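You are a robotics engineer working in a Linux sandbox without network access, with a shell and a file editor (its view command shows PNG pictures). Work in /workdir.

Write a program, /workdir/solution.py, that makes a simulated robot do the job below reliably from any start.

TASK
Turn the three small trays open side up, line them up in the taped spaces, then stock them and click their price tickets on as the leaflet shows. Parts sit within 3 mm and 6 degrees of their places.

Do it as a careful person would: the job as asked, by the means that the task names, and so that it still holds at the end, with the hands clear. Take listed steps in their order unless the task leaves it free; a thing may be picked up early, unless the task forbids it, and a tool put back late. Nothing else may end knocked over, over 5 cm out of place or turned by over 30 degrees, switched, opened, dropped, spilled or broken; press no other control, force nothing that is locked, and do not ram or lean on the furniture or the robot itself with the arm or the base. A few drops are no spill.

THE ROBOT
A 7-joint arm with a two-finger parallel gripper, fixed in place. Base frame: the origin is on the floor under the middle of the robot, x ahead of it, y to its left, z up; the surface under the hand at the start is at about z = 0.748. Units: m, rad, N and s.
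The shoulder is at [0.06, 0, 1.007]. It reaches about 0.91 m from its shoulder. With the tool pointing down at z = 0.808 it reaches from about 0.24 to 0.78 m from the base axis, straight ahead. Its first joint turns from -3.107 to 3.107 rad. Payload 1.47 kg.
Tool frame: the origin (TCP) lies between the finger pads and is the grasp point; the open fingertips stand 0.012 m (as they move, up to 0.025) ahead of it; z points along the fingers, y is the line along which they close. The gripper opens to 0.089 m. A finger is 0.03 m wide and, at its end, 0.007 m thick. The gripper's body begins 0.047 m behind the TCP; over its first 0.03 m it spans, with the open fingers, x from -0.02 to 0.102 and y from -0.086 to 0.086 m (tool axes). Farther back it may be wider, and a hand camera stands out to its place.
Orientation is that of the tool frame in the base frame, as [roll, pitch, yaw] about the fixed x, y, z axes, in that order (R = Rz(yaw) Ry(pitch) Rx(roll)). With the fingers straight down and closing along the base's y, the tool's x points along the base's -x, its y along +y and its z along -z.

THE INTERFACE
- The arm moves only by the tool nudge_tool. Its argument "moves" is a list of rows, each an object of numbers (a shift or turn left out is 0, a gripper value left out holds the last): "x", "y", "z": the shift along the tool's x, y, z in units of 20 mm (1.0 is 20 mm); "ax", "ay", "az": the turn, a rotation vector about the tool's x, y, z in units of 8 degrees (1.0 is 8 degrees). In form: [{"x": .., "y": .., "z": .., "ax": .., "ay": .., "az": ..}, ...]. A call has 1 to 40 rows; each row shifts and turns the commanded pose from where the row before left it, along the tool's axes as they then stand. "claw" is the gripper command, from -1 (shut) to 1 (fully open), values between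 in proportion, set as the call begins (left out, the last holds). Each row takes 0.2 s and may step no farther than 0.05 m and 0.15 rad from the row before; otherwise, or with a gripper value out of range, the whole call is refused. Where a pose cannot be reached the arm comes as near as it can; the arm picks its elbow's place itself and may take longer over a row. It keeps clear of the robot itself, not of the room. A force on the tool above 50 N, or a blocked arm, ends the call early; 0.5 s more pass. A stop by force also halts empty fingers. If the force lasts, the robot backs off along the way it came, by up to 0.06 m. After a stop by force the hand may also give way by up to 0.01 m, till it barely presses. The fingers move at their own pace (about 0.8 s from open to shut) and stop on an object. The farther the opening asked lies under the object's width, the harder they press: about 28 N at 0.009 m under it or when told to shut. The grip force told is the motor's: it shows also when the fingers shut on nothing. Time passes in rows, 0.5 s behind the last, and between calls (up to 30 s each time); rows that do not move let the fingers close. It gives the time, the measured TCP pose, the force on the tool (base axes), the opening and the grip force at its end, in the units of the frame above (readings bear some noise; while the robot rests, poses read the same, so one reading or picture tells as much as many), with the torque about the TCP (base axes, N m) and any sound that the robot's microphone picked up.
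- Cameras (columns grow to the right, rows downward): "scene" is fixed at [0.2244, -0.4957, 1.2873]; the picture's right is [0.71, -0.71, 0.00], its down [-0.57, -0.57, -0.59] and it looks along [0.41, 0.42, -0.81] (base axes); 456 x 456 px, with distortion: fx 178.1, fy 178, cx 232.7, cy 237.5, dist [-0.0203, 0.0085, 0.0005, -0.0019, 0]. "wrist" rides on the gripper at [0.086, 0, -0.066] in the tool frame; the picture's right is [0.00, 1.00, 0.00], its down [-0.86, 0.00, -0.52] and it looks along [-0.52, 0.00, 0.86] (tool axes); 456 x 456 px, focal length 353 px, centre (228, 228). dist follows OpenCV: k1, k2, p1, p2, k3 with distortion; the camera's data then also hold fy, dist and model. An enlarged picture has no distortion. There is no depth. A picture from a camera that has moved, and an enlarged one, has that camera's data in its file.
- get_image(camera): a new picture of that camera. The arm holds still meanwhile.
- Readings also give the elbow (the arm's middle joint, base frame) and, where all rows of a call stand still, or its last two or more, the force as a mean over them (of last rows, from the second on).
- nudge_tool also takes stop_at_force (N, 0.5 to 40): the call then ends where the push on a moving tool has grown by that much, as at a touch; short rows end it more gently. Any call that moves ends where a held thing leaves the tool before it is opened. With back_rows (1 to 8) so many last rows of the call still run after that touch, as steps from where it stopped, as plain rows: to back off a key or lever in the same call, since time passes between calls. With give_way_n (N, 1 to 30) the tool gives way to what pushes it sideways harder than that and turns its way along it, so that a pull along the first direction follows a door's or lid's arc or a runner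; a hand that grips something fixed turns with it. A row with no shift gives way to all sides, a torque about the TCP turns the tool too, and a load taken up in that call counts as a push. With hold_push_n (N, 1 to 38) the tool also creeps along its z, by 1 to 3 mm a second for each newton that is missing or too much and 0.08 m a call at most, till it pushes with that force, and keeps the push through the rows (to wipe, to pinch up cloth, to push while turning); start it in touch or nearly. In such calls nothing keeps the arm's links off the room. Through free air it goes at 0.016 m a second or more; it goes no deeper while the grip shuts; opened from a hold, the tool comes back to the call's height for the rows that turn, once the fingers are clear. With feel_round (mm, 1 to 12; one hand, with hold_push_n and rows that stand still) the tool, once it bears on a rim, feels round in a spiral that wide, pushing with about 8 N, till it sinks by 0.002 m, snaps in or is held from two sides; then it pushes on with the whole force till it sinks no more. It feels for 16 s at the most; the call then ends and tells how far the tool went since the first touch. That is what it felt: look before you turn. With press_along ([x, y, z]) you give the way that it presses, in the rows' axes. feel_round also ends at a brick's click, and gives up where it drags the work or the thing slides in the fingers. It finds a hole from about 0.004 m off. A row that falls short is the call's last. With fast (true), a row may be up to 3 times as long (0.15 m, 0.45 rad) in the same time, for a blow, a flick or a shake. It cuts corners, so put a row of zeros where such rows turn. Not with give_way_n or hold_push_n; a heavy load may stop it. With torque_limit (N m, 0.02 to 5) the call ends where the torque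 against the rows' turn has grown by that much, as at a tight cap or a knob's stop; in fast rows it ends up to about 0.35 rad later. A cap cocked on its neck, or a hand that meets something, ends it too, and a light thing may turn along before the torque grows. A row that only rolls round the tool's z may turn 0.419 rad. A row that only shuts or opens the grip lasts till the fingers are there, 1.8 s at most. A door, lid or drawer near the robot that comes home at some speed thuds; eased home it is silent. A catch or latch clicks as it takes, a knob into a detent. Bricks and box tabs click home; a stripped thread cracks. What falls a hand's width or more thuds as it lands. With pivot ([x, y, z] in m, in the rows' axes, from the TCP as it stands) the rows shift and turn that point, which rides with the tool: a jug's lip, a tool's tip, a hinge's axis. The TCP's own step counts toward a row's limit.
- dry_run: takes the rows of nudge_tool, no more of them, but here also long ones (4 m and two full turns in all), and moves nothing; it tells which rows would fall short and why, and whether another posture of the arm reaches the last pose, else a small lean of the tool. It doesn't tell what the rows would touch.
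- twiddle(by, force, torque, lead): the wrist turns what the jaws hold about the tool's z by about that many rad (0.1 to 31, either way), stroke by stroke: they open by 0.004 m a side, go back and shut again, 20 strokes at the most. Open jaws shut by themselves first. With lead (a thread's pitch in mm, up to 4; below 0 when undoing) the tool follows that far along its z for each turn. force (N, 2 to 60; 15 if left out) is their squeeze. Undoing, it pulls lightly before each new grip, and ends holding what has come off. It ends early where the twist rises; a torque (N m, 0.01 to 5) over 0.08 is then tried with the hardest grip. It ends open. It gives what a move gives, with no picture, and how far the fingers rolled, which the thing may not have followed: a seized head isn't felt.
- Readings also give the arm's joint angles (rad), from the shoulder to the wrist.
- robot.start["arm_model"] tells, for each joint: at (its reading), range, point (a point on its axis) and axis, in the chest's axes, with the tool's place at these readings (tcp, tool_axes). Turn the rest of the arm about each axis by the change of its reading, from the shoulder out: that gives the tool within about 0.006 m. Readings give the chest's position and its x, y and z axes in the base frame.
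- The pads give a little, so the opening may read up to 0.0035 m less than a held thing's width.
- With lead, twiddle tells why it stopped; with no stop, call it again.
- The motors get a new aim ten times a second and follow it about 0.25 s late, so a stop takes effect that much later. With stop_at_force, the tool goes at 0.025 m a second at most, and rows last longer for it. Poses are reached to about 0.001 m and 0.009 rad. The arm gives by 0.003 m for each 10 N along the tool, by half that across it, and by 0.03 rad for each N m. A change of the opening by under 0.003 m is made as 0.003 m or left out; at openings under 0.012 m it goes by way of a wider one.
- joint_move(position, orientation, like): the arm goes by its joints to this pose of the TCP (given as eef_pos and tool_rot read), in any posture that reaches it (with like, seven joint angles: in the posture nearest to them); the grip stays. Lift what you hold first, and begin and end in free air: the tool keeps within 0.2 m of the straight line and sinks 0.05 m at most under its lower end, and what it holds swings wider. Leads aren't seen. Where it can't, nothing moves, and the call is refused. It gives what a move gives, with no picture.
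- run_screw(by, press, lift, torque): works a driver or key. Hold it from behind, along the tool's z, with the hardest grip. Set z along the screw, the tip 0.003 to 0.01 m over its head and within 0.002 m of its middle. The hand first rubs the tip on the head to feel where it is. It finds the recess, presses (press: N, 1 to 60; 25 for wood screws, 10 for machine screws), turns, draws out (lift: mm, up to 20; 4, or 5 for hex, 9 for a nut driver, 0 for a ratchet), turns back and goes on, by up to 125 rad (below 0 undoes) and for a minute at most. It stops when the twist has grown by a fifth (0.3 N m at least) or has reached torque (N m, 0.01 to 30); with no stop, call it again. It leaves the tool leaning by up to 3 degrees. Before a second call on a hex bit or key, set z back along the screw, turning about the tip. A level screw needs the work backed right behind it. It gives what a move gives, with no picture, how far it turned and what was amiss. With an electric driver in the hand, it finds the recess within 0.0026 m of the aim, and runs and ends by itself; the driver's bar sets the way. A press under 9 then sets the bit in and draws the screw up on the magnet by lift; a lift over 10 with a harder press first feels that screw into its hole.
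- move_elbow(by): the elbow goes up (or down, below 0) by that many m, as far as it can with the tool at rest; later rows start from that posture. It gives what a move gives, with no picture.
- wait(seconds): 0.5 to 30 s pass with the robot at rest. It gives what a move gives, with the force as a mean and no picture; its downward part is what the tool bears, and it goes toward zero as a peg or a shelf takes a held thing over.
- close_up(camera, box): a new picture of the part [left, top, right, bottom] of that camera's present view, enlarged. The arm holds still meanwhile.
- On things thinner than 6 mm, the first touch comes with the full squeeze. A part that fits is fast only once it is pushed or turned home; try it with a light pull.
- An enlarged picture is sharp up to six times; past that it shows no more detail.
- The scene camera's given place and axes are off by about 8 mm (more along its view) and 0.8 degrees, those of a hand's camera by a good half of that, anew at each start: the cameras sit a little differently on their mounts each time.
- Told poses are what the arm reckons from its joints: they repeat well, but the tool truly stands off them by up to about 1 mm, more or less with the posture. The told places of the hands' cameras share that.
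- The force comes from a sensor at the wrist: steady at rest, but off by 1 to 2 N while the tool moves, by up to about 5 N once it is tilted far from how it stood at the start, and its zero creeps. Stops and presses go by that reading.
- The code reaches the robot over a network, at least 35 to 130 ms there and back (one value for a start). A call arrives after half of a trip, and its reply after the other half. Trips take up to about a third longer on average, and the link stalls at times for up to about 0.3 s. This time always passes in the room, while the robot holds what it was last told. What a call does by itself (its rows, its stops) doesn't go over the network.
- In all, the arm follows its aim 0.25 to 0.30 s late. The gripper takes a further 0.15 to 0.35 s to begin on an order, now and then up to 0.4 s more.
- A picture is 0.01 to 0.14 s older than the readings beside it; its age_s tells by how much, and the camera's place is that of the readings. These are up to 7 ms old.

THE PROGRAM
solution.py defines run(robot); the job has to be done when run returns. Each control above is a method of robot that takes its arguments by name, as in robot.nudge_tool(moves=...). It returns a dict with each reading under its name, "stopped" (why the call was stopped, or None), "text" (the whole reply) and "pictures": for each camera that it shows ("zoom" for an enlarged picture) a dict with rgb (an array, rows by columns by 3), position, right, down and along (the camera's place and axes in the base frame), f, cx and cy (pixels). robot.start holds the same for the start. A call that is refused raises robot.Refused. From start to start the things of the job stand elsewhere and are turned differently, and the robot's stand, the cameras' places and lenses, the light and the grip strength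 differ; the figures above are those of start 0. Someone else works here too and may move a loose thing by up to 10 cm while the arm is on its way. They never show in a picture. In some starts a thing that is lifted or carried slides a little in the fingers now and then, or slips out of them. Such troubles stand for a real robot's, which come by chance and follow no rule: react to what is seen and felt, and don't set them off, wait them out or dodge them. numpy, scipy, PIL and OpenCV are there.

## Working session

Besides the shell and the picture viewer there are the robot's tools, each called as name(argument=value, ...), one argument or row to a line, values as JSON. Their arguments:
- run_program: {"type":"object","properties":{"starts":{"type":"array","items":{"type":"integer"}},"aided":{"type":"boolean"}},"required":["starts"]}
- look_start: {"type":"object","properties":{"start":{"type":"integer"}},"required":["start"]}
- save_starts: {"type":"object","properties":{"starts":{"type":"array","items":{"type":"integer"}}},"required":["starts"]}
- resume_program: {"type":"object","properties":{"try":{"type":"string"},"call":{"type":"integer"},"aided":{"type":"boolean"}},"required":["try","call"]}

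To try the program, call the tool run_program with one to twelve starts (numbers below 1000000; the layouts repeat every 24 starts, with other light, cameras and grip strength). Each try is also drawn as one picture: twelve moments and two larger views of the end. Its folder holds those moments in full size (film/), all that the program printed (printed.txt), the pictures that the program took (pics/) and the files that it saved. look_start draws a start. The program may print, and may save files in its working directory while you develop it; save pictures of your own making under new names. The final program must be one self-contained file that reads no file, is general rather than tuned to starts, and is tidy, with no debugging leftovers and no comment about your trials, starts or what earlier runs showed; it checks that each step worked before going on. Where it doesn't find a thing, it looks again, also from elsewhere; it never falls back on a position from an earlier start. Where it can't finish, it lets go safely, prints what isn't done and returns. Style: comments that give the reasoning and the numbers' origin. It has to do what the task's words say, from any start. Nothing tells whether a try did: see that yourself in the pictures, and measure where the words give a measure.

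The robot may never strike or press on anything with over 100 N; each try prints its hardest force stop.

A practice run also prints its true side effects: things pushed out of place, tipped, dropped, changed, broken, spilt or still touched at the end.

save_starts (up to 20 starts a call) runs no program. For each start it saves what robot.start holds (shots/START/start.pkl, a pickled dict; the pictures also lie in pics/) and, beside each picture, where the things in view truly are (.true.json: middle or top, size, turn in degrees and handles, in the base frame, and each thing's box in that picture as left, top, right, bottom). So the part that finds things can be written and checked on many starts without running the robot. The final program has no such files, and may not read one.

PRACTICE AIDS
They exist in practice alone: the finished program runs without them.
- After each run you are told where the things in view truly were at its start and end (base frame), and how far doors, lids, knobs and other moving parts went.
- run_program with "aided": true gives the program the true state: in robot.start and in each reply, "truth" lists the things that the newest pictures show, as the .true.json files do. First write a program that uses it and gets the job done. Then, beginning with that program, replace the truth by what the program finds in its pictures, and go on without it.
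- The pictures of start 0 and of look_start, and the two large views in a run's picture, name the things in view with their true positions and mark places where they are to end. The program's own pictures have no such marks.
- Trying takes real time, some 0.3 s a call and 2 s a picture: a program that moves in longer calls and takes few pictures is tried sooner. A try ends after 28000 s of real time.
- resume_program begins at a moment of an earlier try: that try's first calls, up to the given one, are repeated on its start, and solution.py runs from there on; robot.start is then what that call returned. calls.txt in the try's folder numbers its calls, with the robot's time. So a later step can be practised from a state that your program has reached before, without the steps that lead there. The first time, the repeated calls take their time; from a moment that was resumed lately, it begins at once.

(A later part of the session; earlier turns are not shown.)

```bash
cd /workdir && ls && wc -l src/* && cat dev/build.sh && cat src/a_head.py src/b_vision.py
```

```text
data
dev
old
pics
runs
shots
solution.py
src
src_v1
src_v2
src_v3
start0
tmp
   247 src/a_head.py
   578 src/b_vision.py
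   174 src/c_arm.py
   432 src/d_scene.py
   238 src/e_plan.py
   244 src/f_trays.py
    95 src/g_cartons.py
   156 src/h_tickets.py
   143 src/i_mishaps.py
    40 src/z_run.py
  2347 total
#!/bin/bash
# usage: build.sh [experiment.py]
cd /workdir; cat src/*.py dev/dbg.py $@ > solution.py; python -c "import ast;ast.parse(open('solution.py').read())"
"""Sets up the tray display: turns three trays over into their taped spaces, stocks them with
cartons and clicks the price tickets on.

Every step looks with the hand camera, acts, and looks again; it is repeated until the picture
shows it done. Units are m, rad and N, in the robot's base frame unless a comment says otherwise.
"""
from contextlib import suppress
from dataclasses import dataclass, replace
from functools import cached_property, lru_cache, partial
from itertools import product

import cv2
import numpy as np
from scipy.ndimage import gaussian_filter1d
from scipy.optimize import least_squares
from scipy.spatial.transform import Rotation

DEG = np.pi / 180
X, Y, Z = np.eye(3)

# The plate. Sizes were measured with the hand camera, the places of the parts on the leaflet's
# "from above" panel. The plate's frame lies on its top, in the middle of the middle space, with x
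# away from the shopper (the robot) and y to the left.
PLATE_TOP = 0.756                   # first guess only: the height is measured with the tape
PLATE_THICK = 0.016
PLATE_HALF = (0.130, 0.440)
PLATE_MIDDLE = -0.014
TAPE_HALF = (0.086, 0.114)          # to the middle of the 5 mm tape
SPACE_PITCH = 0.238
STUD_X = -0.125
STUD_HEIGHT = 0.008
BENCH_X, BENCH_Y = (-0.190, 0.50), 0.600            # its left end stands against a wall
SPACES = {"green": 1, "yellow": 0, "blue": -1}      # from left to right, as on the leaflet
CARTON_PITCH = 0.058
NUMBER = {"carton": 3, "ticket": 1}                 # of each colour

# The parts and the leaflet, measured with the hand camera.
CARTON = {"green": (0.090, 0.042, 0.040), "yellow": (0.095, 0.040, 0.055),
          "blue": (0.100, 0.040, 0.046)}
TRAY_RIM = (0.0821, 0.1124, 0.0378)                 # half width, half length, corner radius
TRAY_BASE = (0.0717, 0.1014, 0.0275)
TRAY_FILLET, TRAY_LEAN = 0.0117, 14 * DEG           # at the foot of its walls; of its walls
TRAY_HEIGHT = 0.0603                # over the handles, on which a tray stands when upside down
HANDLE = 0.014                      # they rise so far above the rim
TRAY_FLOOR = 0.003
TICKET_LENGTH, TICKET_HEIGHT, CARD = 0.070, 0.049, 0.004
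FOOT_WIDTH, FOOT_HEIGHT = 0.020, 0.009
# A lying ticket rests on the edge of its foot and the top of its card.
LYING = np.arctan2((FOOT_WIDTH - CARD) / 2, TICKET_HEIGHT - FOOT_HEIGHT)
LEAFLET_HALF, LEAFLET_LENGTH, LEAFLET_LEAN = 0.210, 0.300, 28 * DEG

# The hand camera in the tool frame, and how far it looks back from the tool's z.
CAMERA = np.array([0.086, 0.0, -0.066])
CAMERA_TILT = np.arctan2(0.517, 0.856)
OPEN = 0.0887


class Trouble(Exception):
    """A step didn't go as planned. Whoever catches this backs off, looks again and retries."""


# ---------------------------------------------------------------------------------- geometry

def turn(vector):
    return cv2.Rodrigues(np.asarray(vector, float))[0]


def pose(place=(0, 0, 0), axes=None):
    """A frame as a 4 x 4 matrix."""
    T = np.eye(4)
    T[:3, 3] = place
    if axes is not None:
        T[:3, :3] = axes
    return T


def flat(x, y, z, yaw=0.0):
    return pose((x, y, z), turn(Z * yaw))


def spun(vector):
    return pose(axes=turn(vector))


def tool_pose(place, y, z):
    return pose(place, np.column_stack([np.cross(y, z), y, z]))


def shifted(T, by):
    return pose(by) @ T


def about(point, vector):
    """A turn about a point."""
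    return pose(point) @ spun(vector) @ pose(-point)


def inverse(T):
    return pose(-T[:3, 3] @ T[:3, :3], T[:3, :3].T)


def apply(T, points):
    return np.asarray(points) @ T[:3, :3].T + T[:3, 3]


def yaw_of(T):
    return np.arctan2(T[1, 0], T[0, 0])


def heading(yaw):
    return np.array([np.cos(yaw), np.sin(yaw), 0.0])


def wrap(angle, period=2 * np.pi):
    return (angle + period / 2) % period - period / 2


def twist(A, B):
    """The turn from A to B as a rotation vector in A's axes."""
    return Rotation.from_matrix(A[:3, :3].T @ B[:3, :3]).as_rotvec()


def apart(A, B):
    return np.linalg.norm(A[:3, 3] - B[:3, 3])


def between(A, B, count):
    """So many evenly spaced poses from A to B, both included."""
    way, spin = (B - A)[:3, 3], twist(A, B)
    return np.array([pose(A[:3, 3] + part * way, A[:3, :3] @ turn(part * spin))
                     for part in np.linspace(0, 1, count)])


def off_by(frame, goal):
    """The distance on the level and the angle between two frames; a half turn makes no difference."""
    return np.linalg.norm((frame - goal)[:2, 3]), abs(wrap(yaw_of(frame) - yaw_of(goal), np.pi))


def near(frame, goal, distance, degrees):
    away, angle = off_by(frame, goal)
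    return away < distance and angle < degrees * DEG


def facing(frame, goal):
    """The frame, half turned if that brings it nearer to the goal."""
    return frame @ spun(Z * np.pi * (frame[:3, 0] @ goal[:3, 0] < 0))


def unit(v):
    return v / (np.linalg.norm(v, axis=-1, keepdims=True) + 1e-12)


class Solid:
    """A set of boxes: their frames and half sizes."""
    SIGNS = np.array(list(product((-1, 1), repeat=3)))

    def __init__(self, frames=(), halves=()):
        self.frames, self.halves = np.reshape(frames, (-1, 4, 4)), np.reshape(halves, (-1, 3))

    @staticmethod
    def of(*spans):
        """From pairs of opposite corners."""
        low, high = np.array(spans, float).transpose(1, 0, 2)
        return Solid([pose(middle) for middle in (low + high) / 2], np.abs(high - low) / 2)

    def __add__(self, other):
        return Solid(np.vstack([self.frames, other.frames]), np.vstack([self.halves, other.halves]))

    def moved(self, poses):
        """A copy at a pose, or one at each of several."""
        poses = np.reshape(poses, (-1, 1, 4, 4))
        return Solid(poses @ self.frames, np.tile(self.halves, (len(poses), 1)))

    def corners(self):
        return [apply(T, self.SIGNS * half) for T, half in zip(self.frames, self.halves)]

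    def local(self, points):
        """The points in each box's frame."""
        return (points - self.frames[:, None, :3, 3]) @ self.frames[:, :3, :3]

    def entry(self, eye, points):
        """For each box and point: after what part of the way from the eye to the point that line
        enters the box. It is infinite where the line misses."""
        start = self.local(eye[None])
        way = (self.local(points) - start + 1e-12).transpose(2, 0, 1).copy()
        middle, half = -start.transpose(2, 0, 1) / way, np.abs(self.halves.T[..., None] / way)
        enter, leave = (middle - half).max(0), (middle + half).min(0)
        return np.where((enter < leave) & (leave > 0), enter, np.inf)

    def hides(self, eye, points):
        return (self.entry(eye, points) < 1).any(0)

    def spacing(self, other, limit=0.03):
        """The least gap between the two (below zero where they overlap), up to `limit`. For each
        pair of boxes it is the widest gap along any of their 15 separating axes."""
        outside = np.abs(other.local(self.frames[:, :3, 3])) - other.halves[:, None]
        near = np.linalg.norm(np.maximum(outside, 0), axis=2) - np.linalg.norm(self.halves, axis=1)
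        j, i = np.nonzero(near < limit)
        if not len(i):
            return limit
        back = self.frames[i, :3, :3].transpose(0, 2, 1)
        R, t = back @ other.frames[j, :3, :3], back @ (other.frames[j] - self.frames[i])[:, :3, 3:]
        a, b, size = self.halves[i][:, :, None], other.halves[j][:, None], np.abs(R)
        u, v = [1, 2, 0], [2, 0, 1]
        edges = (np.abs(t[:, v] * R[:, u] - t[:, u] * R[:, v]) - a[:, u] * size[:, v]
                 - a[:, v] * size[:, u] - b[..., u] * size[..., v] - b[..., v] * size[..., u])
        edges = np.where(size < 0.999, edges / np.sqrt(np.maximum(1 - R ** 2, 1e-3)), -1)
        mine = np.abs(t) - a - (size * b).sum(2, keepdims=True)
        theirs = np.abs((t * R).sum(1)) - b[:, 0] - (size * a).sum(1)
        gaps = np.max([edges.max((1, 2)), mine.max((1, 2)), theirs.max(1)], axis=0)
        return min(limit, gaps.min())


def fingertip(gap):
    """How far the fingertips stand ahead of the TCP: they swing on links of 55 mm."""
    return np.sqrt(0.055 ** 2 - (gap / 2 - 0.0089) ** 2) - 0.030


@lru_cache(maxsize=None)
def fingers(gap):
    """Both fingers in the tool frame: pad, the rib on its back (felt out on an edge), link and
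    knuckle."""
    y, z = gap / 2, fingertip(gap)
    knuckle = 0.057 + 0.33 * gap
    parts = [(0.015, y, y + 0.007, z, z - 0.036), (0.007, y, y + 0.0145, z - 0.008, z - 0.040),
             (0.011, y + 0.004, y + 0.022, z - 0.039, z - 0.048),
             (0.015, y + 0.004, y + 0.034, z - 0.048, z - 0.062),
             (0.015, 0.020, knuckle, z - 0.062, -0.095)]
    return Solid.of(*[((-x, side * y0, z0), (x, side * y1, z1))
                      for side in (-1, 1) for x, y0, y1, z0, z1 in parts])


# The gripper's nose and body, the plug on its back, the camera and its stalk.
PALM = Solid.of(((-0.020, -0.035, -0.047), (0.020, 0.035, -0.077)),
                ((-0.038, -0.052, -0.077), (0.038, 0.052, -0.150)),
                ((-0.043, -0.043, -0.150), (0.043, 0.043, -0.270)),
                ((-0.062, -0.022, -0.080), (-0.038, 0.022, -0.135)),
                ((0.070, -0.016, -0.054), (0.104, 0.016, -0.070)),
                ((0.070, -0.016, -0.070), (0.114, 0.016, -0.098)),
                ((0.038, -0.008, -0.080), (0.090, 0.008, -0.140)))


@lru_cache(maxsize=None)
def hand(gap):
    return fingers(gap) + PALM


# ------------------------------------------------------------------------------------ seeing

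def sample(image, uv):
    """The image's values at pixel places (a pixel's middle is at +0.5); NaN outside."""
    uv = (uv - 0.5).astype(np.float32)
    return cv2.remap(image, uv[..., 0], uv[..., 1], cv2.INTER_LINEAR, borderValue=(np.nan,) * 3)


def ramp(value, low, high):
    return np.clip((value - low) / (high - low), 0, 1)


def mean_of(values, axis=0):
    """The mean of the values that aren't NaN; 0 where there are none."""
    return np.nansum(values, axis) / np.maximum(np.isfinite(values).sum(axis), 1)


def slope(values, blur=4):
    """The change for each pixel along profiles that are sampled every quarter pixel."""
    return 4 * gaussian_filter1d(values, blur, axis=1, order=1, mode="nearest", truncate=2.5)


def disc(radius):
    return cv2.getStructuringElement(cv2.MORPH_ELLIPSE, (2 * max(round(radius), 1) + 1,) * 2)


class View:
    """A picture of the hand camera. `mount` (shift and turn in the camera's axes) corrects the
    camera's told place, `gain` its colour cast; `screen` is a solid that hides what is behind."""

    def __init__(self, picture, screen, gain, mount):
        self.rgb = (picture["rgb"] * gain).astype(np.float32)
        axes = np.column_stack([picture[k] for k in ("right", "down", "along")])
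        self.told = pose(picture["position"], Rotation.from_matrix(axes).as_matrix())
        self.focal, self.centre = picture["f"], np.array([picture["cx"], picture["cy"]])
        self.screen = screen
        self.remount(mount)

    def remount(self, mount):
        self.frame = self.told @ pose(mount[:3], turn(mount[3:]))
        self.eye = self.frame[:3, 3]

    def project(self, points):
        d = (points - self.eye) @ self.frame[:3, :3]
        return self.centre + self.focal * d[..., :2] / np.maximum(d[..., 2:], 0.005)

    def on_level(self, uv, z):
        way = self.frame[:3, :3] @ np.r_[(uv - self.centre) / self.focal, 1]
        return self.eye + way * (z - self.eye[2]) / min(way[2], -0.01)

    def pixel(self, point):
        """A pixel's size at that point."""
        return max((point - self.eye) @ self.frame[:3, 2], 0.05) / self.focal

    def draw(self, parts, size=None, origin=0, shrink=1):
        """The outline of convex parts (each an array of points), filled."""
        mask = np.zeros(size or self.rgb.shape[:2], np.uint8)
        for points in parts:
            uv = np.clip((self.project(points) - origin) / shrink - 0.5, -2000, 2000)
            cv2.fillConvexPoly(mask, cv2.convexHull(np.int32(np.round(uv * 8))), 1, shift=3)
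        return mask

    @cached_property
    def clear(self):
        """1 where the screen doesn't hide the view; 4 px are added for the blur."""
        return 1 - cv2.dilate(self.draw(self.screen.corners()), disc(4)).astype(np.float32)

    def at(self, image, points):
        """An image's values at a 2D array of points; NaN where they can't be seen."""
        uv = self.project(points)
        return np.where(sample(self.clear, uv) > 0.5, sample(image, uv), np.nan)

    @cached_property
    def masks(self):
        """How surely each pixel belongs to a kind of surface, from 0 to 1. The measures are
        ratios, so shade doesn't matter. The bench reads up to 0.14 as yellow and the plate up
        to 0.17 as blue; the parts read 0.5 or more, and about 0.3 under a lamp's sheen."""
        soft = cv2.GaussianBlur(self.rgb, (0, 0), 0.8)
        (r, g, b), bright = soft.transpose(2, 0, 1), soft.max(2) + 15
        green = ramp((g - np.maximum(r, b)) / bright, 0.06, 0.22)
        yellow = ramp((g - b - np.abs(r - 1.08 * g)) / bright, 0.18, 0.34) * (1 - green)
        blue = ramp((b - g) / bright, 0.19, 0.31) * (b > r)
        pale = ramp(soft.min(2) / bright, 0.72, 0.82)
        return {"green": green, "yellow": yellow, "blue": blue, "pale": pale,
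                "bench": ramp((r - b) / bright, 0.04, 0.20)}

    @cached_property
    def patches(self):
        """The masks of the parts' colours with the print filled in: holes of up to 25 cm2,
        unless the bench shows through them."""
        area = self.pixel(self.on_level(self.centre, PLATE_TOP)) ** 2
        patches = {}
        for colour in SPACES:
            mask = np.uint8(self.masks[colour] > 0.5)
            rings, tree = cv2.findContours(mask, cv2.RETR_CCOMP, cv2.CHAIN_APPROX_SIMPLE)
            holes = [ring for i, ring in enumerate(rings)
                     if tree[0, i, 3] >= 0 and cv2.contourArea(ring) * area < 0.0025]
            filled = cv2.drawContours(np.zeros_like(mask), holes, -1, 1, -1)
            patches[colour] = np.maximum(self.masks[colour], filled * (self.masks["bench"] < 0.9))
        return patches

    def across(self, image, points, along, outward, reach):
        """Profiles of an image across edges, in steps of a quarter pixel, `reach` pixels to both
        sides. Gives the profiles, their pixel places and the edges' normals in the picture."""
        uv = self.project(points)
        normal = unit(self.project(points + 1e-3 * along) - uv)[:, ::-1] * (1, -1)
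< truncated lines 382-592 >
...= view.draw(thing.parts())
    whole = sum(cv2.contourArea(cv2.convexHull(np.float32(view.project(part))))
                for part in [np.vstack(thing.parts())])
    at = thing.outline(view)[0]
    visible = inside * view.clear
    if not len(at) or visible.sum() < 20:
        return 0.0, 0.0
    share = min(1, visible.sum() / (0.9 * whole)) - others.hides(view.eye, at + 0.002 * Z).mean()
    return share, (view.patches[thing.colour] * visible).sum() / visible.sum()


def identify(colour, place, reach, views, evidence, others):
    """The carton or ticket that best explains a patch of colour in the first view, or None."""
    trials = [trial for kind, state in (("carton", "up"), ("ticket", "lying"), ("ticket", "up"))
              for trial in match(Thing(kind, colour, state, pose(place)), views[0], evidence, reach)]
    top = max(score for score, _ in trials)
    if top < 0.4:
        return None
    fits = [(score, refine(thing, views, others)) for score, thing in trials
            if score > top - 0.2 or thing.kind == "carton"]
    thing = max(fits, key=lambda fit: fit[0] + 2 * fit[1].quality)[1]
    return thing if thing.quality > 0.55 else None


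def sight_lines(view, point, colour, known, others):
    """Lines of sight 5 mm apart round a point, each up to what it meets first, and whether they
    show the colour (1) or not (-1). Those that show a `known` thing of that colour tell nothing."""
    steps = np.arange(-15, 16) * 0.005
    grid = np.stack(np.meshgrid(steps, steps), -1).reshape(-1, 2)
    points = point + grid[np.linalg.norm(grid, axis=1) < 0.078] @ view.frame[:3, :2].T
    values = 2 * view.at(view.patches[colour], points[None])[0] - 1
    points += points - view.eye
    ends = others.entry(view.eye, points).min(0, initial=1)
    explained = (known.entry(view.eye, points) < ends + 0.01).any(0) & (values > 0)
    keep = np.isfinite(values) & ~explained
    return view.eye, (view.eye + ends[:, None] * (points - view.eye))[keep], values[keep]


def tumble(thing, lines, rng):
    """Seeks a thing in any pose near its place: random poses are scored by the lines of sight
    that they cross, and the best are varied in ever smaller steps. Gives (score, thing) pairs,
    best first; the score is 1 if all of the colour is explained."""
    def scores(frames):
        boxes, total = thing.shape.moved(frames @ pose(-thing.middle)), 0
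        for eye, ends, values in lines:
            total += (boxes.entry(eye, ends) < 1).reshape(len(frames), -1, len(ends)).any(1) @ values
        return total / max(sum(values[values > 0].sum() for _, _, values in lines), 1)

    def varied(frames, shift, angle):
        frames = frames.copy()
        frames[:, :3, 3] += rng.normal(size=(len(frames), 3)) * shift
        turns = Rotation.from_rotvec(rng.normal(size=(len(frames), 3)) * angle)
        frames[:, :3, :3] = turns.as_matrix() @ frames[:, :3, :3]
        return frames

    frames = varied(np.tile(pose(thing.place), (2400, 1, 1)), (0.008, 0.008, 0.015), 3)
    frames = frames[np.concatenate([scores(part) for part in np.split(frames, 8)]).argsort()[-16:]]
    for size in np.geomspace(1, 0.15, 12):
        trials = varied(np.repeat(frames, 24, 0), 0.005 * size, 0.2 * size)
        trials[::24] = frames
        frames = trials[24 * np.arange(16) + scores(trials).reshape(16, 24).argmax(1)]
    found = [(score, replace(thing, state="askew", frame=frame @ pose(-thing.middle)))
             for score, frame in zip(scores(frames), frames)]
    return sorted(found, key=lambda pair: -pair[0])


def quarter_turns(carton, views, others):
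    """By how many quarter turns about its length a carton's frame has to be rolled so that z
    points to its top. The barcode on each end is at the bottom, on green cartons at the right."""
    grid = np.stack(np.meshgrid(0, *[np.linspace(-0.015, 0.015, 15)] * 2), -1).reshape(-1, 3)
    down = np.zeros(3)
    for view, end in product(views, (X, -X)):
        face = apply(carton.body, carton.middle + end * CARTON[carton.colour][0] / 2 + grid)
        toward = unit(view.eye - face.mean(0)) @ carton.body[:3, :3] @ end
        plain = view.at(view.masks[carton.colour], face[None])[0]
        plain[others.hides(view.eye, face + 0.01 * (view.eye - face))] = np.nan
        if toward > 0.25 and np.isfinite(plain).mean() > 0.7:
            barcode = mean_of((np.nanmean(plain) - plain)[:, None] * grid)
            down += toward * (np.cross(barcode, end) if carton.colour == "green" else barcode)
    LOG('barcode', carton.colour, down * 1e3)
    if np.linalg.norm(down) < 0.0003:       # no end was seen: the top is taken to be uppermost
        down = -carton.body[2, :3]
    return round(np.arctan2(down[1], -down[2]) / (np.pi / 2))


def label_side(ticket, views):
    """Above zero if a standing ticket's label is on the +x side of its frame."""
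    face = np.stack(np.meshgrid(0, np.linspace(-0.025, 0.025, 21), np.linspace(0.018, 0.042, 9)), -1)[:, 0]
    score = 0.0
    for view in views:
        toward = unit(view.eye - ticket.place) @ ticket.frame[:3, 0]
        coloured = view.at(view.masks[ticket.colour], apply(ticket.frame, face + np.sign(toward) * CARD / 2 * X))
        if abs(toward) > 0.2:
            score += toward * (0.65 - mean_of(coloured.ravel()))
    return score


def find_tray(views, place, reach):
    """The tray within `reach` of a place on the plate, either way up, or None. An upturned one
    shows as a pale patch. An upright one is shaded and may be stocked, but its outline is still
    lighter inside than outside. A right fit has a quality of about 0.9, a wrong one of 0.5."""
    def fitted(tray):
        return refine(tray, views, reaches=(0.008, 0.005, 0.003, 0.0015, 0.001))

    fits = []
    for view in views:
        light = view.rgb.min(2)
        contrast = 0.4 + 0.5 * np.tanh((light - cv2.blur(light, (15, 15))) / 10)
        for state, evidence in (("down", view.masks["pale"]), ("down", contrast), ("up", contrast)):
            tray = Thing("tray", "", state, pose(place))
            for within in (reach, 0.015):       # the second time with the right perspective
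                tray = match(tray, view, evidence, within, hollow=evidence is contrast)[0][1]
            fits.append(fitted(tray))
    best = max(fits, key=lambda tray: tray.quality)
    other = fitted(replace(best, state="up" if best.state == "down" else "down"))
    best = max(best, other, key=lambda tray: tray.quality)
    if len(views) > 2 and best.quality < 0.8:       # it may lean on something
        fits = [refine(tray, views, reaches=(0.012, 0.008, 0.005, 0.003, 0.0015, 0.001), level=False)
                for tray in fits + [other]]
        best = max(best, *fits, key=lambda tray: tray.quality)
    return best if best.quality > 0.72 else None


# ------------------------------------------------------------ the plate and the camera's mount

# Edges of an open finger that the hand camera sees, in the tool frame, as measured with it:
# the pad's end, the finger's end and its back. Each has a start, an end and an outward direction.
FINGER_EDGES = (((0.011, 0.0446, 0.0113), (-0.011, 0.0446, 0.0113), -Y),
                ((0.0142, 0.0475, 0.0117), (0.0142, 0.0510, 0.0117), Z),
                ((0.0142, 0.0526, 0.009), (0.0142, 0.0526, 0.002), Y))


def white_balance(pictures):
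    """The gains that make the bright, nearly grey pixels (trays and leaflet) grey."""
    pixels = np.vstack([picture["rgb"].reshape(-1, 3) for picture in pictures]).astype(float)
    white = (pixels.min(1) > 140) & (pixels.max(1) < 240) & (np.ptp(pixels, axis=1) < 45)
    cast = np.median(pixels[white], axis=0) if white.sum() > 500 else np.ones(3)
    return cast[1] / cast


def find_plate(views):
    """The plate's frame to within a centimetre, and a score. The pictures are laid on a 4 mm grid
    and searched for the plate's outline (not brown inside, brown outside) and the tape's lines."""
    cell = 0.004
    x, y = np.meshgrid(np.arange(0.1, 0.8, cell), np.arange(-0.9, 0.9, cell), indexing="ij")
    grid = np.stack([x, y, np.full_like(x, PLATE_TOP)], -1)
    brown, yellow = (np.float32(mean_of([view.at(view.masks[name] - 0.5, grid) for view in views]))
                     for name in ("bench", "yellow"))
    yellow -= cv2.blur(yellow, (7, 7))
    dx, dy = np.meshgrid(np.arange(-60, 61) * cell, np.arange(-130, 131) * cell, indexing="ij")
    best = (-np.inf, None)
    for yaw in np.arange(-15, 16) * DEG:
        u, v = np.cos(yaw) * dx + np.sin(yaw) * dy, np.cos(yaw) * dy - np.sin(yaw) * dx
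        out = np.maximum(np.abs(u - PLATE_MIDDLE) - PLATE_HALF[0], np.abs(v) - PLATE_HALF[1])
        border = np.sign(out) * (np.abs(out) < 0.02)
        v = v - np.clip(np.round(v / SPACE_PITCH), -1, 1) * SPACE_PITCH
        lines = np.abs(np.maximum(np.abs(u) - TAPE_HALF[0], np.abs(v) - TAPE_HALF[1])) < 0.003
        score = 2 * sum(cv2.filter2D(image, -1, np.float32(kernel / np.abs(kernel).sum()),
                                     borderType=cv2.BORDER_CONSTANT)
                        for image, kernel in ((brown, border), (yellow, 1.0 * lines)))
        at = np.unravel_index(score.argmax(), score.shape)
        if score[at] > best[0]:
            best = (score[at], flat(*grid[at], yaw))
    return best


def tape_points():
    """Points on the tape's middle lines, the lines' directions, and whether two lines run there,
    10 mm apart, between two spaces."""
    points = [((side * TAPE_HALF[0], k * SPACE_PITCH + y, 0.0), Y, False)
              for k in SPACES.values() for side in (-1, 1) for y in np.arange(-0.104, 0.105, 0.008)]
    points += [((x, side * y, 0.0), X, double) for side in (-1, 1)
               for y, double in ((SPACE_PITCH + TAPE_HALF[1], False), (SPACE_PITCH / 2, True))
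               for x in np.arange(-0.076, 0.077, 0.004)]
    return [np.array(column) for column in zip(*points)]


def finger_edges(views, tool):
    """The open fingertips' edges in the first view, taken at that tool pose: points, their pixel
    places and normals. In the mean of all views the fingers are sharp and all else is grey."""
    mean, found = np.mean([view.rgb for view in views], axis=(0, 3)), []
    for (start, end, outward), side in product(FINGER_EDGES, ((1, 1, 1), (1, -1, 1))):
        at = apply(tool, np.linspace(start, end, 5) * side)
        uv = views[0].project(at)
        normal = unit(uv[-1] - uv[0])[::-1] * (1, -1)
        normal *= np.sign((views[0].project(at[0] + 1e-3 * tool[:3, :3] @ (outward * np.array(side))) - uv[0]) @ normal)
        places = uv[:, None] + np.arange(-60, 61)[:, None] / 4 * normal
        best = np.nan_to_num(slope(sample(mean, places)))[:, 12:-12].argmax(1) + 12
        found.append((at, places[np.arange(5), best], np.tile(normal, (5, 1))))
    return [np.vstack(column) for column in zip(*found)]


def calibrate(views, plate, tool):
    """Fits the plate's frame and the camera's mount, which is off by up to 10 mm and a degree, to
    the tape as seen from all sides and, once that is close, to the fingertips as well (`tool` is
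    the first view's). Gives both and the median miss in pixels."""
    points, along, double = tape_points()
    tints = [view.rgb[..., :2].min(2) - view.rgb[..., 2] for view in views]
    x = np.r_[np.zeros(6), plate[:3, 3], yaw_of(plate)]

    def placed(x):
        for view in views:
            view.remount(x[:6])
        return flat(*x[6:])

    for reach in (0.015, 0.008, 0.004, 0.003, 0.003):
        plate, seen = placed(x), []
        steps = np.arange(-reach - 0.010, reach + 0.010, 0.00025)
        strips = apply(plate, points[:, None] + steps[:, None] * np.cross(along, Z)[:, None])
        for view, tint in zip(views, tints):
            # A line shows as a rise 2.5 mm (10 steps) before its middle and a fall as far behind.
            uv = view.project(strips)
            profile = sample(tint, uv)
            change = gaussian_filter1d(np.nan_to_num(profile), 3, axis=1, order=1)
            flanks = np.array([np.roll(change, 10, 1), -np.roll(change, -10, 1)])
            flanks = np.vstack([np.where(double[:, None], np.roll(flanks, k, 2), flanks)
                                for k in (-20, 20)])[..., 40:-40]
            best, rows = flanks.sum(0).argmax(1), np.arange(len(points))
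            good = (np.isfinite(profile).all(1) & (flanks[:, rows, best].min(0) > 1.2)
                    & (best > 0) & (best < flanks.shape[2] - 1))
            way = view.project(apply(plate, points + 1e-3 * along)) - view.project(apply(plate, points))
            seen.append((view, points[good], uv[rows, best + 40][good],
                         (unit(way)[:, ::-1] * (1, -1))[good]))
        if sum(len(s[1]) for s in seen) < 150:
            return plate, x[:6], np.inf
        rough = reach > 0.005
        if not rough:       # thirty points against thousands: they count twenty times
            at, uv, normal = (np.tile(column, (20, 1)) for column in finger_edges(views, tool))

        def misses(x):      # the mount is held lightly to its told accuracy
            plate = placed(x)
            tape = [((view.project(apply(plate, at)) - uv) * normal).sum(1) for view, at, uv, normal in seen]
            tips = [] if rough else ((views[0].project(at) - uv) * normal).sum(1)
            return np.concatenate([*tape, tips, x[:3] / 0.013, x[3:6] / 0.03])

        fit = least_squares(misses, x, loss="soft_l1" if rough else "cauchy",
                            f_scale=1.0 if rough else 0.4, x_scale=0.01)
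        x = fit.x
    return placed(x), x[:6], np.median(np.abs(fit.fun[:-len(at) - 6]))


def find_leaflet(views, plate):
    """The leaflet's frame (the middle of its lower edge, on the bench), or None. It is where
    pale meets brown along the lower edge and up the first 5 cm of both sides."""
    up = np.array([np.sin(LEAFLET_LEAN), 0, np.cos(LEAFLET_LEAN)])
    lower = np.linspace(-1, 1, 21)[:, None] * (LEAFLET_HALF - 0.01) * Y
    sides = [np.linspace(0.01, 0.05, 5)[:, None] * up + side * LEAFLET_HALF * Y for side in (-1, 1)]
    inside = np.vstack([lower + 0.006 * up, sides[0] + 0.005 * Y, sides[1] - 0.005 * Y])
    outside = np.vstack([lower - 0.005 * X, sides[0] - 0.005 * Y, sides[1] + 0.005 * Y])
    best = np.array([0.30, 0.0, 0.0])
    for steps, counts in (((0.008, 0.010, 3 * DEG), (14, 22, 5)), ((0.002, 0.002, DEG), (4, 10, 3))):
        trials = best + np.array(list(product(*[np.arange(-n, n + 1) for n in counts]))) * steps
        frames = plate @ np.array([flat(x, y, -PLATE_THICK, yaw) for x, y, yaw in trials])
        scores = 0
        for points, name in ((inside, "pale"), (outside, "bench")):
            places = points @ frames[:, :3, :3].transpose(0, 2, 1) + frames[:, None, :3, 3]
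            values = mean_of([view.at(view.masks[name], places) for view in views])
            scores = scores + values.mean(1) / 2
        best = trials[scores.argmax()]
    return frames[scores.argmax()] if scores.max() > 0.6 else None
```

```bash
cd /workdir && cat src/c_arm.py
```

```text
# ----------------------------------------------------------------------------------- the arm

class Kinematics:
    """The arm's joints, from the model that the robot tells. A posture is seven joint angles."""
    # Elbow up and wrist unrolled, as the arm stands over the bench; the others vary the wrist.
    SEEDS = np.array([(0, 0.1, 0, 1.6, q5, q6, q7) for q7 in (-2.4, -0.8, 0.8, 2.4)
                      for q5, q6 in ((0, 1.4), (-1.1, 1.0), (1.1, 1.0), (0, -0.4))])

    def __init__(self, start):
        model, self.shoulder = start["arm_model"], np.array(start["chest position"])
        self.zero = np.array(model["at"])
        self.low, self.high = np.array(model["range"], float).T
        self.low[4], self.high[4] = -2.0, 2.0       # to and from a flipped wrist the hand swings wide
        self.points, self.axes = model["point"] + self.shoulder, unit(np.array(model["axis"]))
        self.tool = pose(model["tcp"] + self.shoulder, np.array(model["tool_axes"]).T)
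        self.shoulder = self.points[0]
        self.cross = np.cross(np.eye(3), self.axes[:, None])

    def forward(self, postures):
        """For each posture: the tool's pose, and a point on each joint's axis and its direction."""
        angles = (np.atleast_2d(postures) - self.zero).T[..., None, None]
        steps = np.tile(np.eye(4), angles.shape[:2] + (1, 1))
        steps[..., :3, :3] += (np.sin(angles) * self.cross[:, None]
                               + (1 - np.cos(angles)) * (self.cross @ self.cross)[:, None])
        pivots = self.points[:, None, :, None]
        steps[..., :3, 3:] = pivots - steps[..., :3, :3] @ pivots
        for i in range(1, 7):
            steps[i] = steps[i - 1] @ steps[i]
        points = steps[..., :3, :3] @ pivots + steps[..., :3, 3:]
        axes = steps[..., :3, :3] @ self.axes[:, None, :, None]
        return steps[6] @ self.tool, points[..., 0].swapaxes(0, 1), axes[..., 0].swapaxes(0, 1)

    def in_reach(self, T):
        """The wrist lies 0.247 behind the TCP and 0.076 to any side. Upper arm and forearm add up
        to 0.649, of which 12 mm are kept back: near full stretch the arm moves badly."""
        x, y, z = apply(inverse(T), self.shoulder)
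        return np.hypot(np.hypot(x, y) - 0.076, z + 0.247) < 0.637

    def solve(self, poses, postures):
        """Damped Newton steps from the given postures. Gives postures and which of them arrived."""
        q = np.array(np.atleast_2d(postures), float)
        for _ in range(30):
            tool, points, axes = self.forward(q)
            spin = np.cross(tool[:, :3, :3], poses[..., :3, :3], axis=-2).sum(-1) / 2
            miss = np.c_[poses[..., :3, 3] - tool[:, :3, 3], 0.3 * spin]
            arrived = (np.linalg.norm(miss, axis=1) < 3e-4) & (np.abs(tool - poses).max((1, 2)) < 0.01)
            if arrived.all():
                break
            J = np.concatenate([np.cross(axes, tool[:, None, :3, 3] - points), 0.3 * axes], 2)
            step = (J @ np.linalg.solve(J.swapaxes(1, 2) @ J + 3e-4 * np.eye(6), miss[..., None]))[..., 0]
            step /= np.maximum(1, 2 * np.abs(step).max(1, keepdims=True))
            q = np.clip(q + step, self.low + 0.04, self.high - 0.04)
        return q, arrived

    def strain(self, q, near):
        """Low for a posture far from the limits, with the elbow up, the wrist little rolled, and
        not far from `near`."""
        room = np.minimum(q - self.low, self.high - q)
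        return (4 * (np.maximum(0, 0.5 - room) ** 2).sum() + 0.3 * q[2] ** 2 + 0.1 * q[4] ** 2
                + 0.04 * np.abs(q - near).sum())

    def postures(self, T, near):
        """The postures that reach a pose, best first."""
        if not self.in_reach(T):
            return []
        seeds = self.SEEDS.copy()
        wrist = apply(T, (0, 0, -0.247)) - self.shoulder
        seeds[:, 0] = np.arctan2(wrist[1], wrist[0])
        q, arrived = self.solve(T, seeds)
        kept = []
        for posture in sorted(q[arrived], key=lambda posture: self.strain(posture, near)):
            if all(np.abs(posture - other).max() > 1.0 for other in kept):
                kept.append(posture)
        return kept

    def follow(self, posture, poses):
        """The postures along a path that starts near `posture`; None where it can't be followed."""
        path = [posture]
        for T in poses:
            q, arrived = self.solve(T, path[-1])
            if not (self.in_reach(T) and arrived[0]) or np.abs(q[0] - path[-1]).max() > 0.6:
                return None
            path.append(q[0])
        return np.array(path[1:])

    def links(self, postures):
        """Cubes along the arm from the elbow to the last joint. Its links are under 0.1 thick,
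        and 0.14 along the sixth joint's axis."""
        _, points, axes = self.forward(postures)
        forearm = points[:, 3] + np.linspace(0, 0.85, 5)[:, None, None] * (points[:, 5] - points[:, 3])
        wrist = [points[:, 5] + side * axes[:, 5] for side in (0.02, -0.02)]
        places = np.array([*forearm, *wrist, points[:, 6]])
        frames = np.tile(np.eye(4), (places.size // 3, 1, 1))
        frames[:, :3, 3] = places.reshape(-1, 3)
        return Solid(frames, np.full((len(frames), 3), 0.05))


class Arm:
    """The robot's controls. `aim` is the commanded pose, from which rows count; `tool` is the
    measured one."""

    def __init__(self, robot):
        self.robot, self.model = robot, Kinematics(robot.start)
        self.read(robot.start)
        self.aim, self.opening = self.tool, OPEN

    def read(self, reply):
        self.tool = pose(reply["eef_pos"], Rotation.from_euler("xyz", reply["tool_rot"]).as_matrix())
        self.posture, self.gap = np.array(reply["joint angles"]), reply["finger_gap"]
        self.force, self.heard = np.array(reply["wrist_force"]), reply.get("heard")
        self.holding = reply["finger_force"] > 5 and self.gap > 0.001
        self.short = "out of reach" in reply["text"]
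        return reply["stopped"]

    def call(self, control, **arguments):
        try:
            return self.read(control(**arguments))
        except self.robot.Refused as refusal:
            raise Trouble(f"the robot refused a move: {refusal}") from None

    def rows(self, stops, step, angle):
        """Rows (in units of 20 mm and 8 degrees) along straight lines through the stops, each at
        most `step` long and turning by at most `angle`."""
        rows = []
        for start, stop in zip([self.aim, *stops], stops):
            spin = twist(start, stop)
            count = 1 + int(max(apart(start, stop) / step, np.linalg.norm(spin) / angle))
            for T in between(start, stop, count + 1)[:-1]:
                shift = (stop - start)[:3, 3] @ T[:3, :3] / 0.02
                values = np.r_[shift, spin / (8 * DEG)] / count
                rows.append(dict(zip(("x", "y", "z", "ax", "ay", "az"), values.tolist())))
        return rows

    def slide(self, *stops, step=0.03, pressing=False, **options):
        """Moves in straight lines, by `step` every 0.2 s. Gives whether a touch that was asked for
        ended the move. While `pressing`, the tool is expected to stay behind its aim."""
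        rows = self.rows(stops, step, min(8 * step, 0.13))
        for first in range(0, len(rows), 40):
            stopped = self.call(self.robot.nudge_tool, moves=rows[first:first + 40], **options)
            if stopped or self.short:
                break
        self.aim = self.tool if stopped or self.short else stops[-1]
        if stopped and "stop_at_force" in options:
            return True
        if stopped or apart(self.tool, stops[-1]) > (0.004 if self.short else np.inf if pressing else 0.008):
            raise Trouble(stopped or "the tool hasn't got where it was sent")
        return False

    def swing(self, T, posture):
        """Moves by the joints, through free air. If the robot finds no way, the tool is led along
        the path that it would take with the joints moving evenly."""
        try:
            stopped = self.call(self.robot.joint_move, position=T[:3, 3].tolist(), like=posture.tolist(),
                                orientation=Rotation.from_matrix(T[:3, :3]).as_euler("xyz").tolist())
        except Trouble:
            LOG('REFUSED', self.posture, posture)
            self.slide(*self.model.forward(np.linspace(self.posture, posture, 9)[1:-1])[0], T)
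            return
        self.aim = self.tool if stopped else T
        if stopped:
            raise Trouble(stopped)

    def claw(self, opening):
        self.opening = round(opening, 4)
        return float(np.clip(2 * opening / 0.089 - 1, -1, 1))

    def grip(self, opening):
        if round(opening, 4) != self.opening:
            self.call(self.robot.nudge_tool, moves=[{}], claw=self.claw(opening))

    def picture(self):
        return self.robot.get_image(camera="wrist")["pictures"]["wrist"]
```

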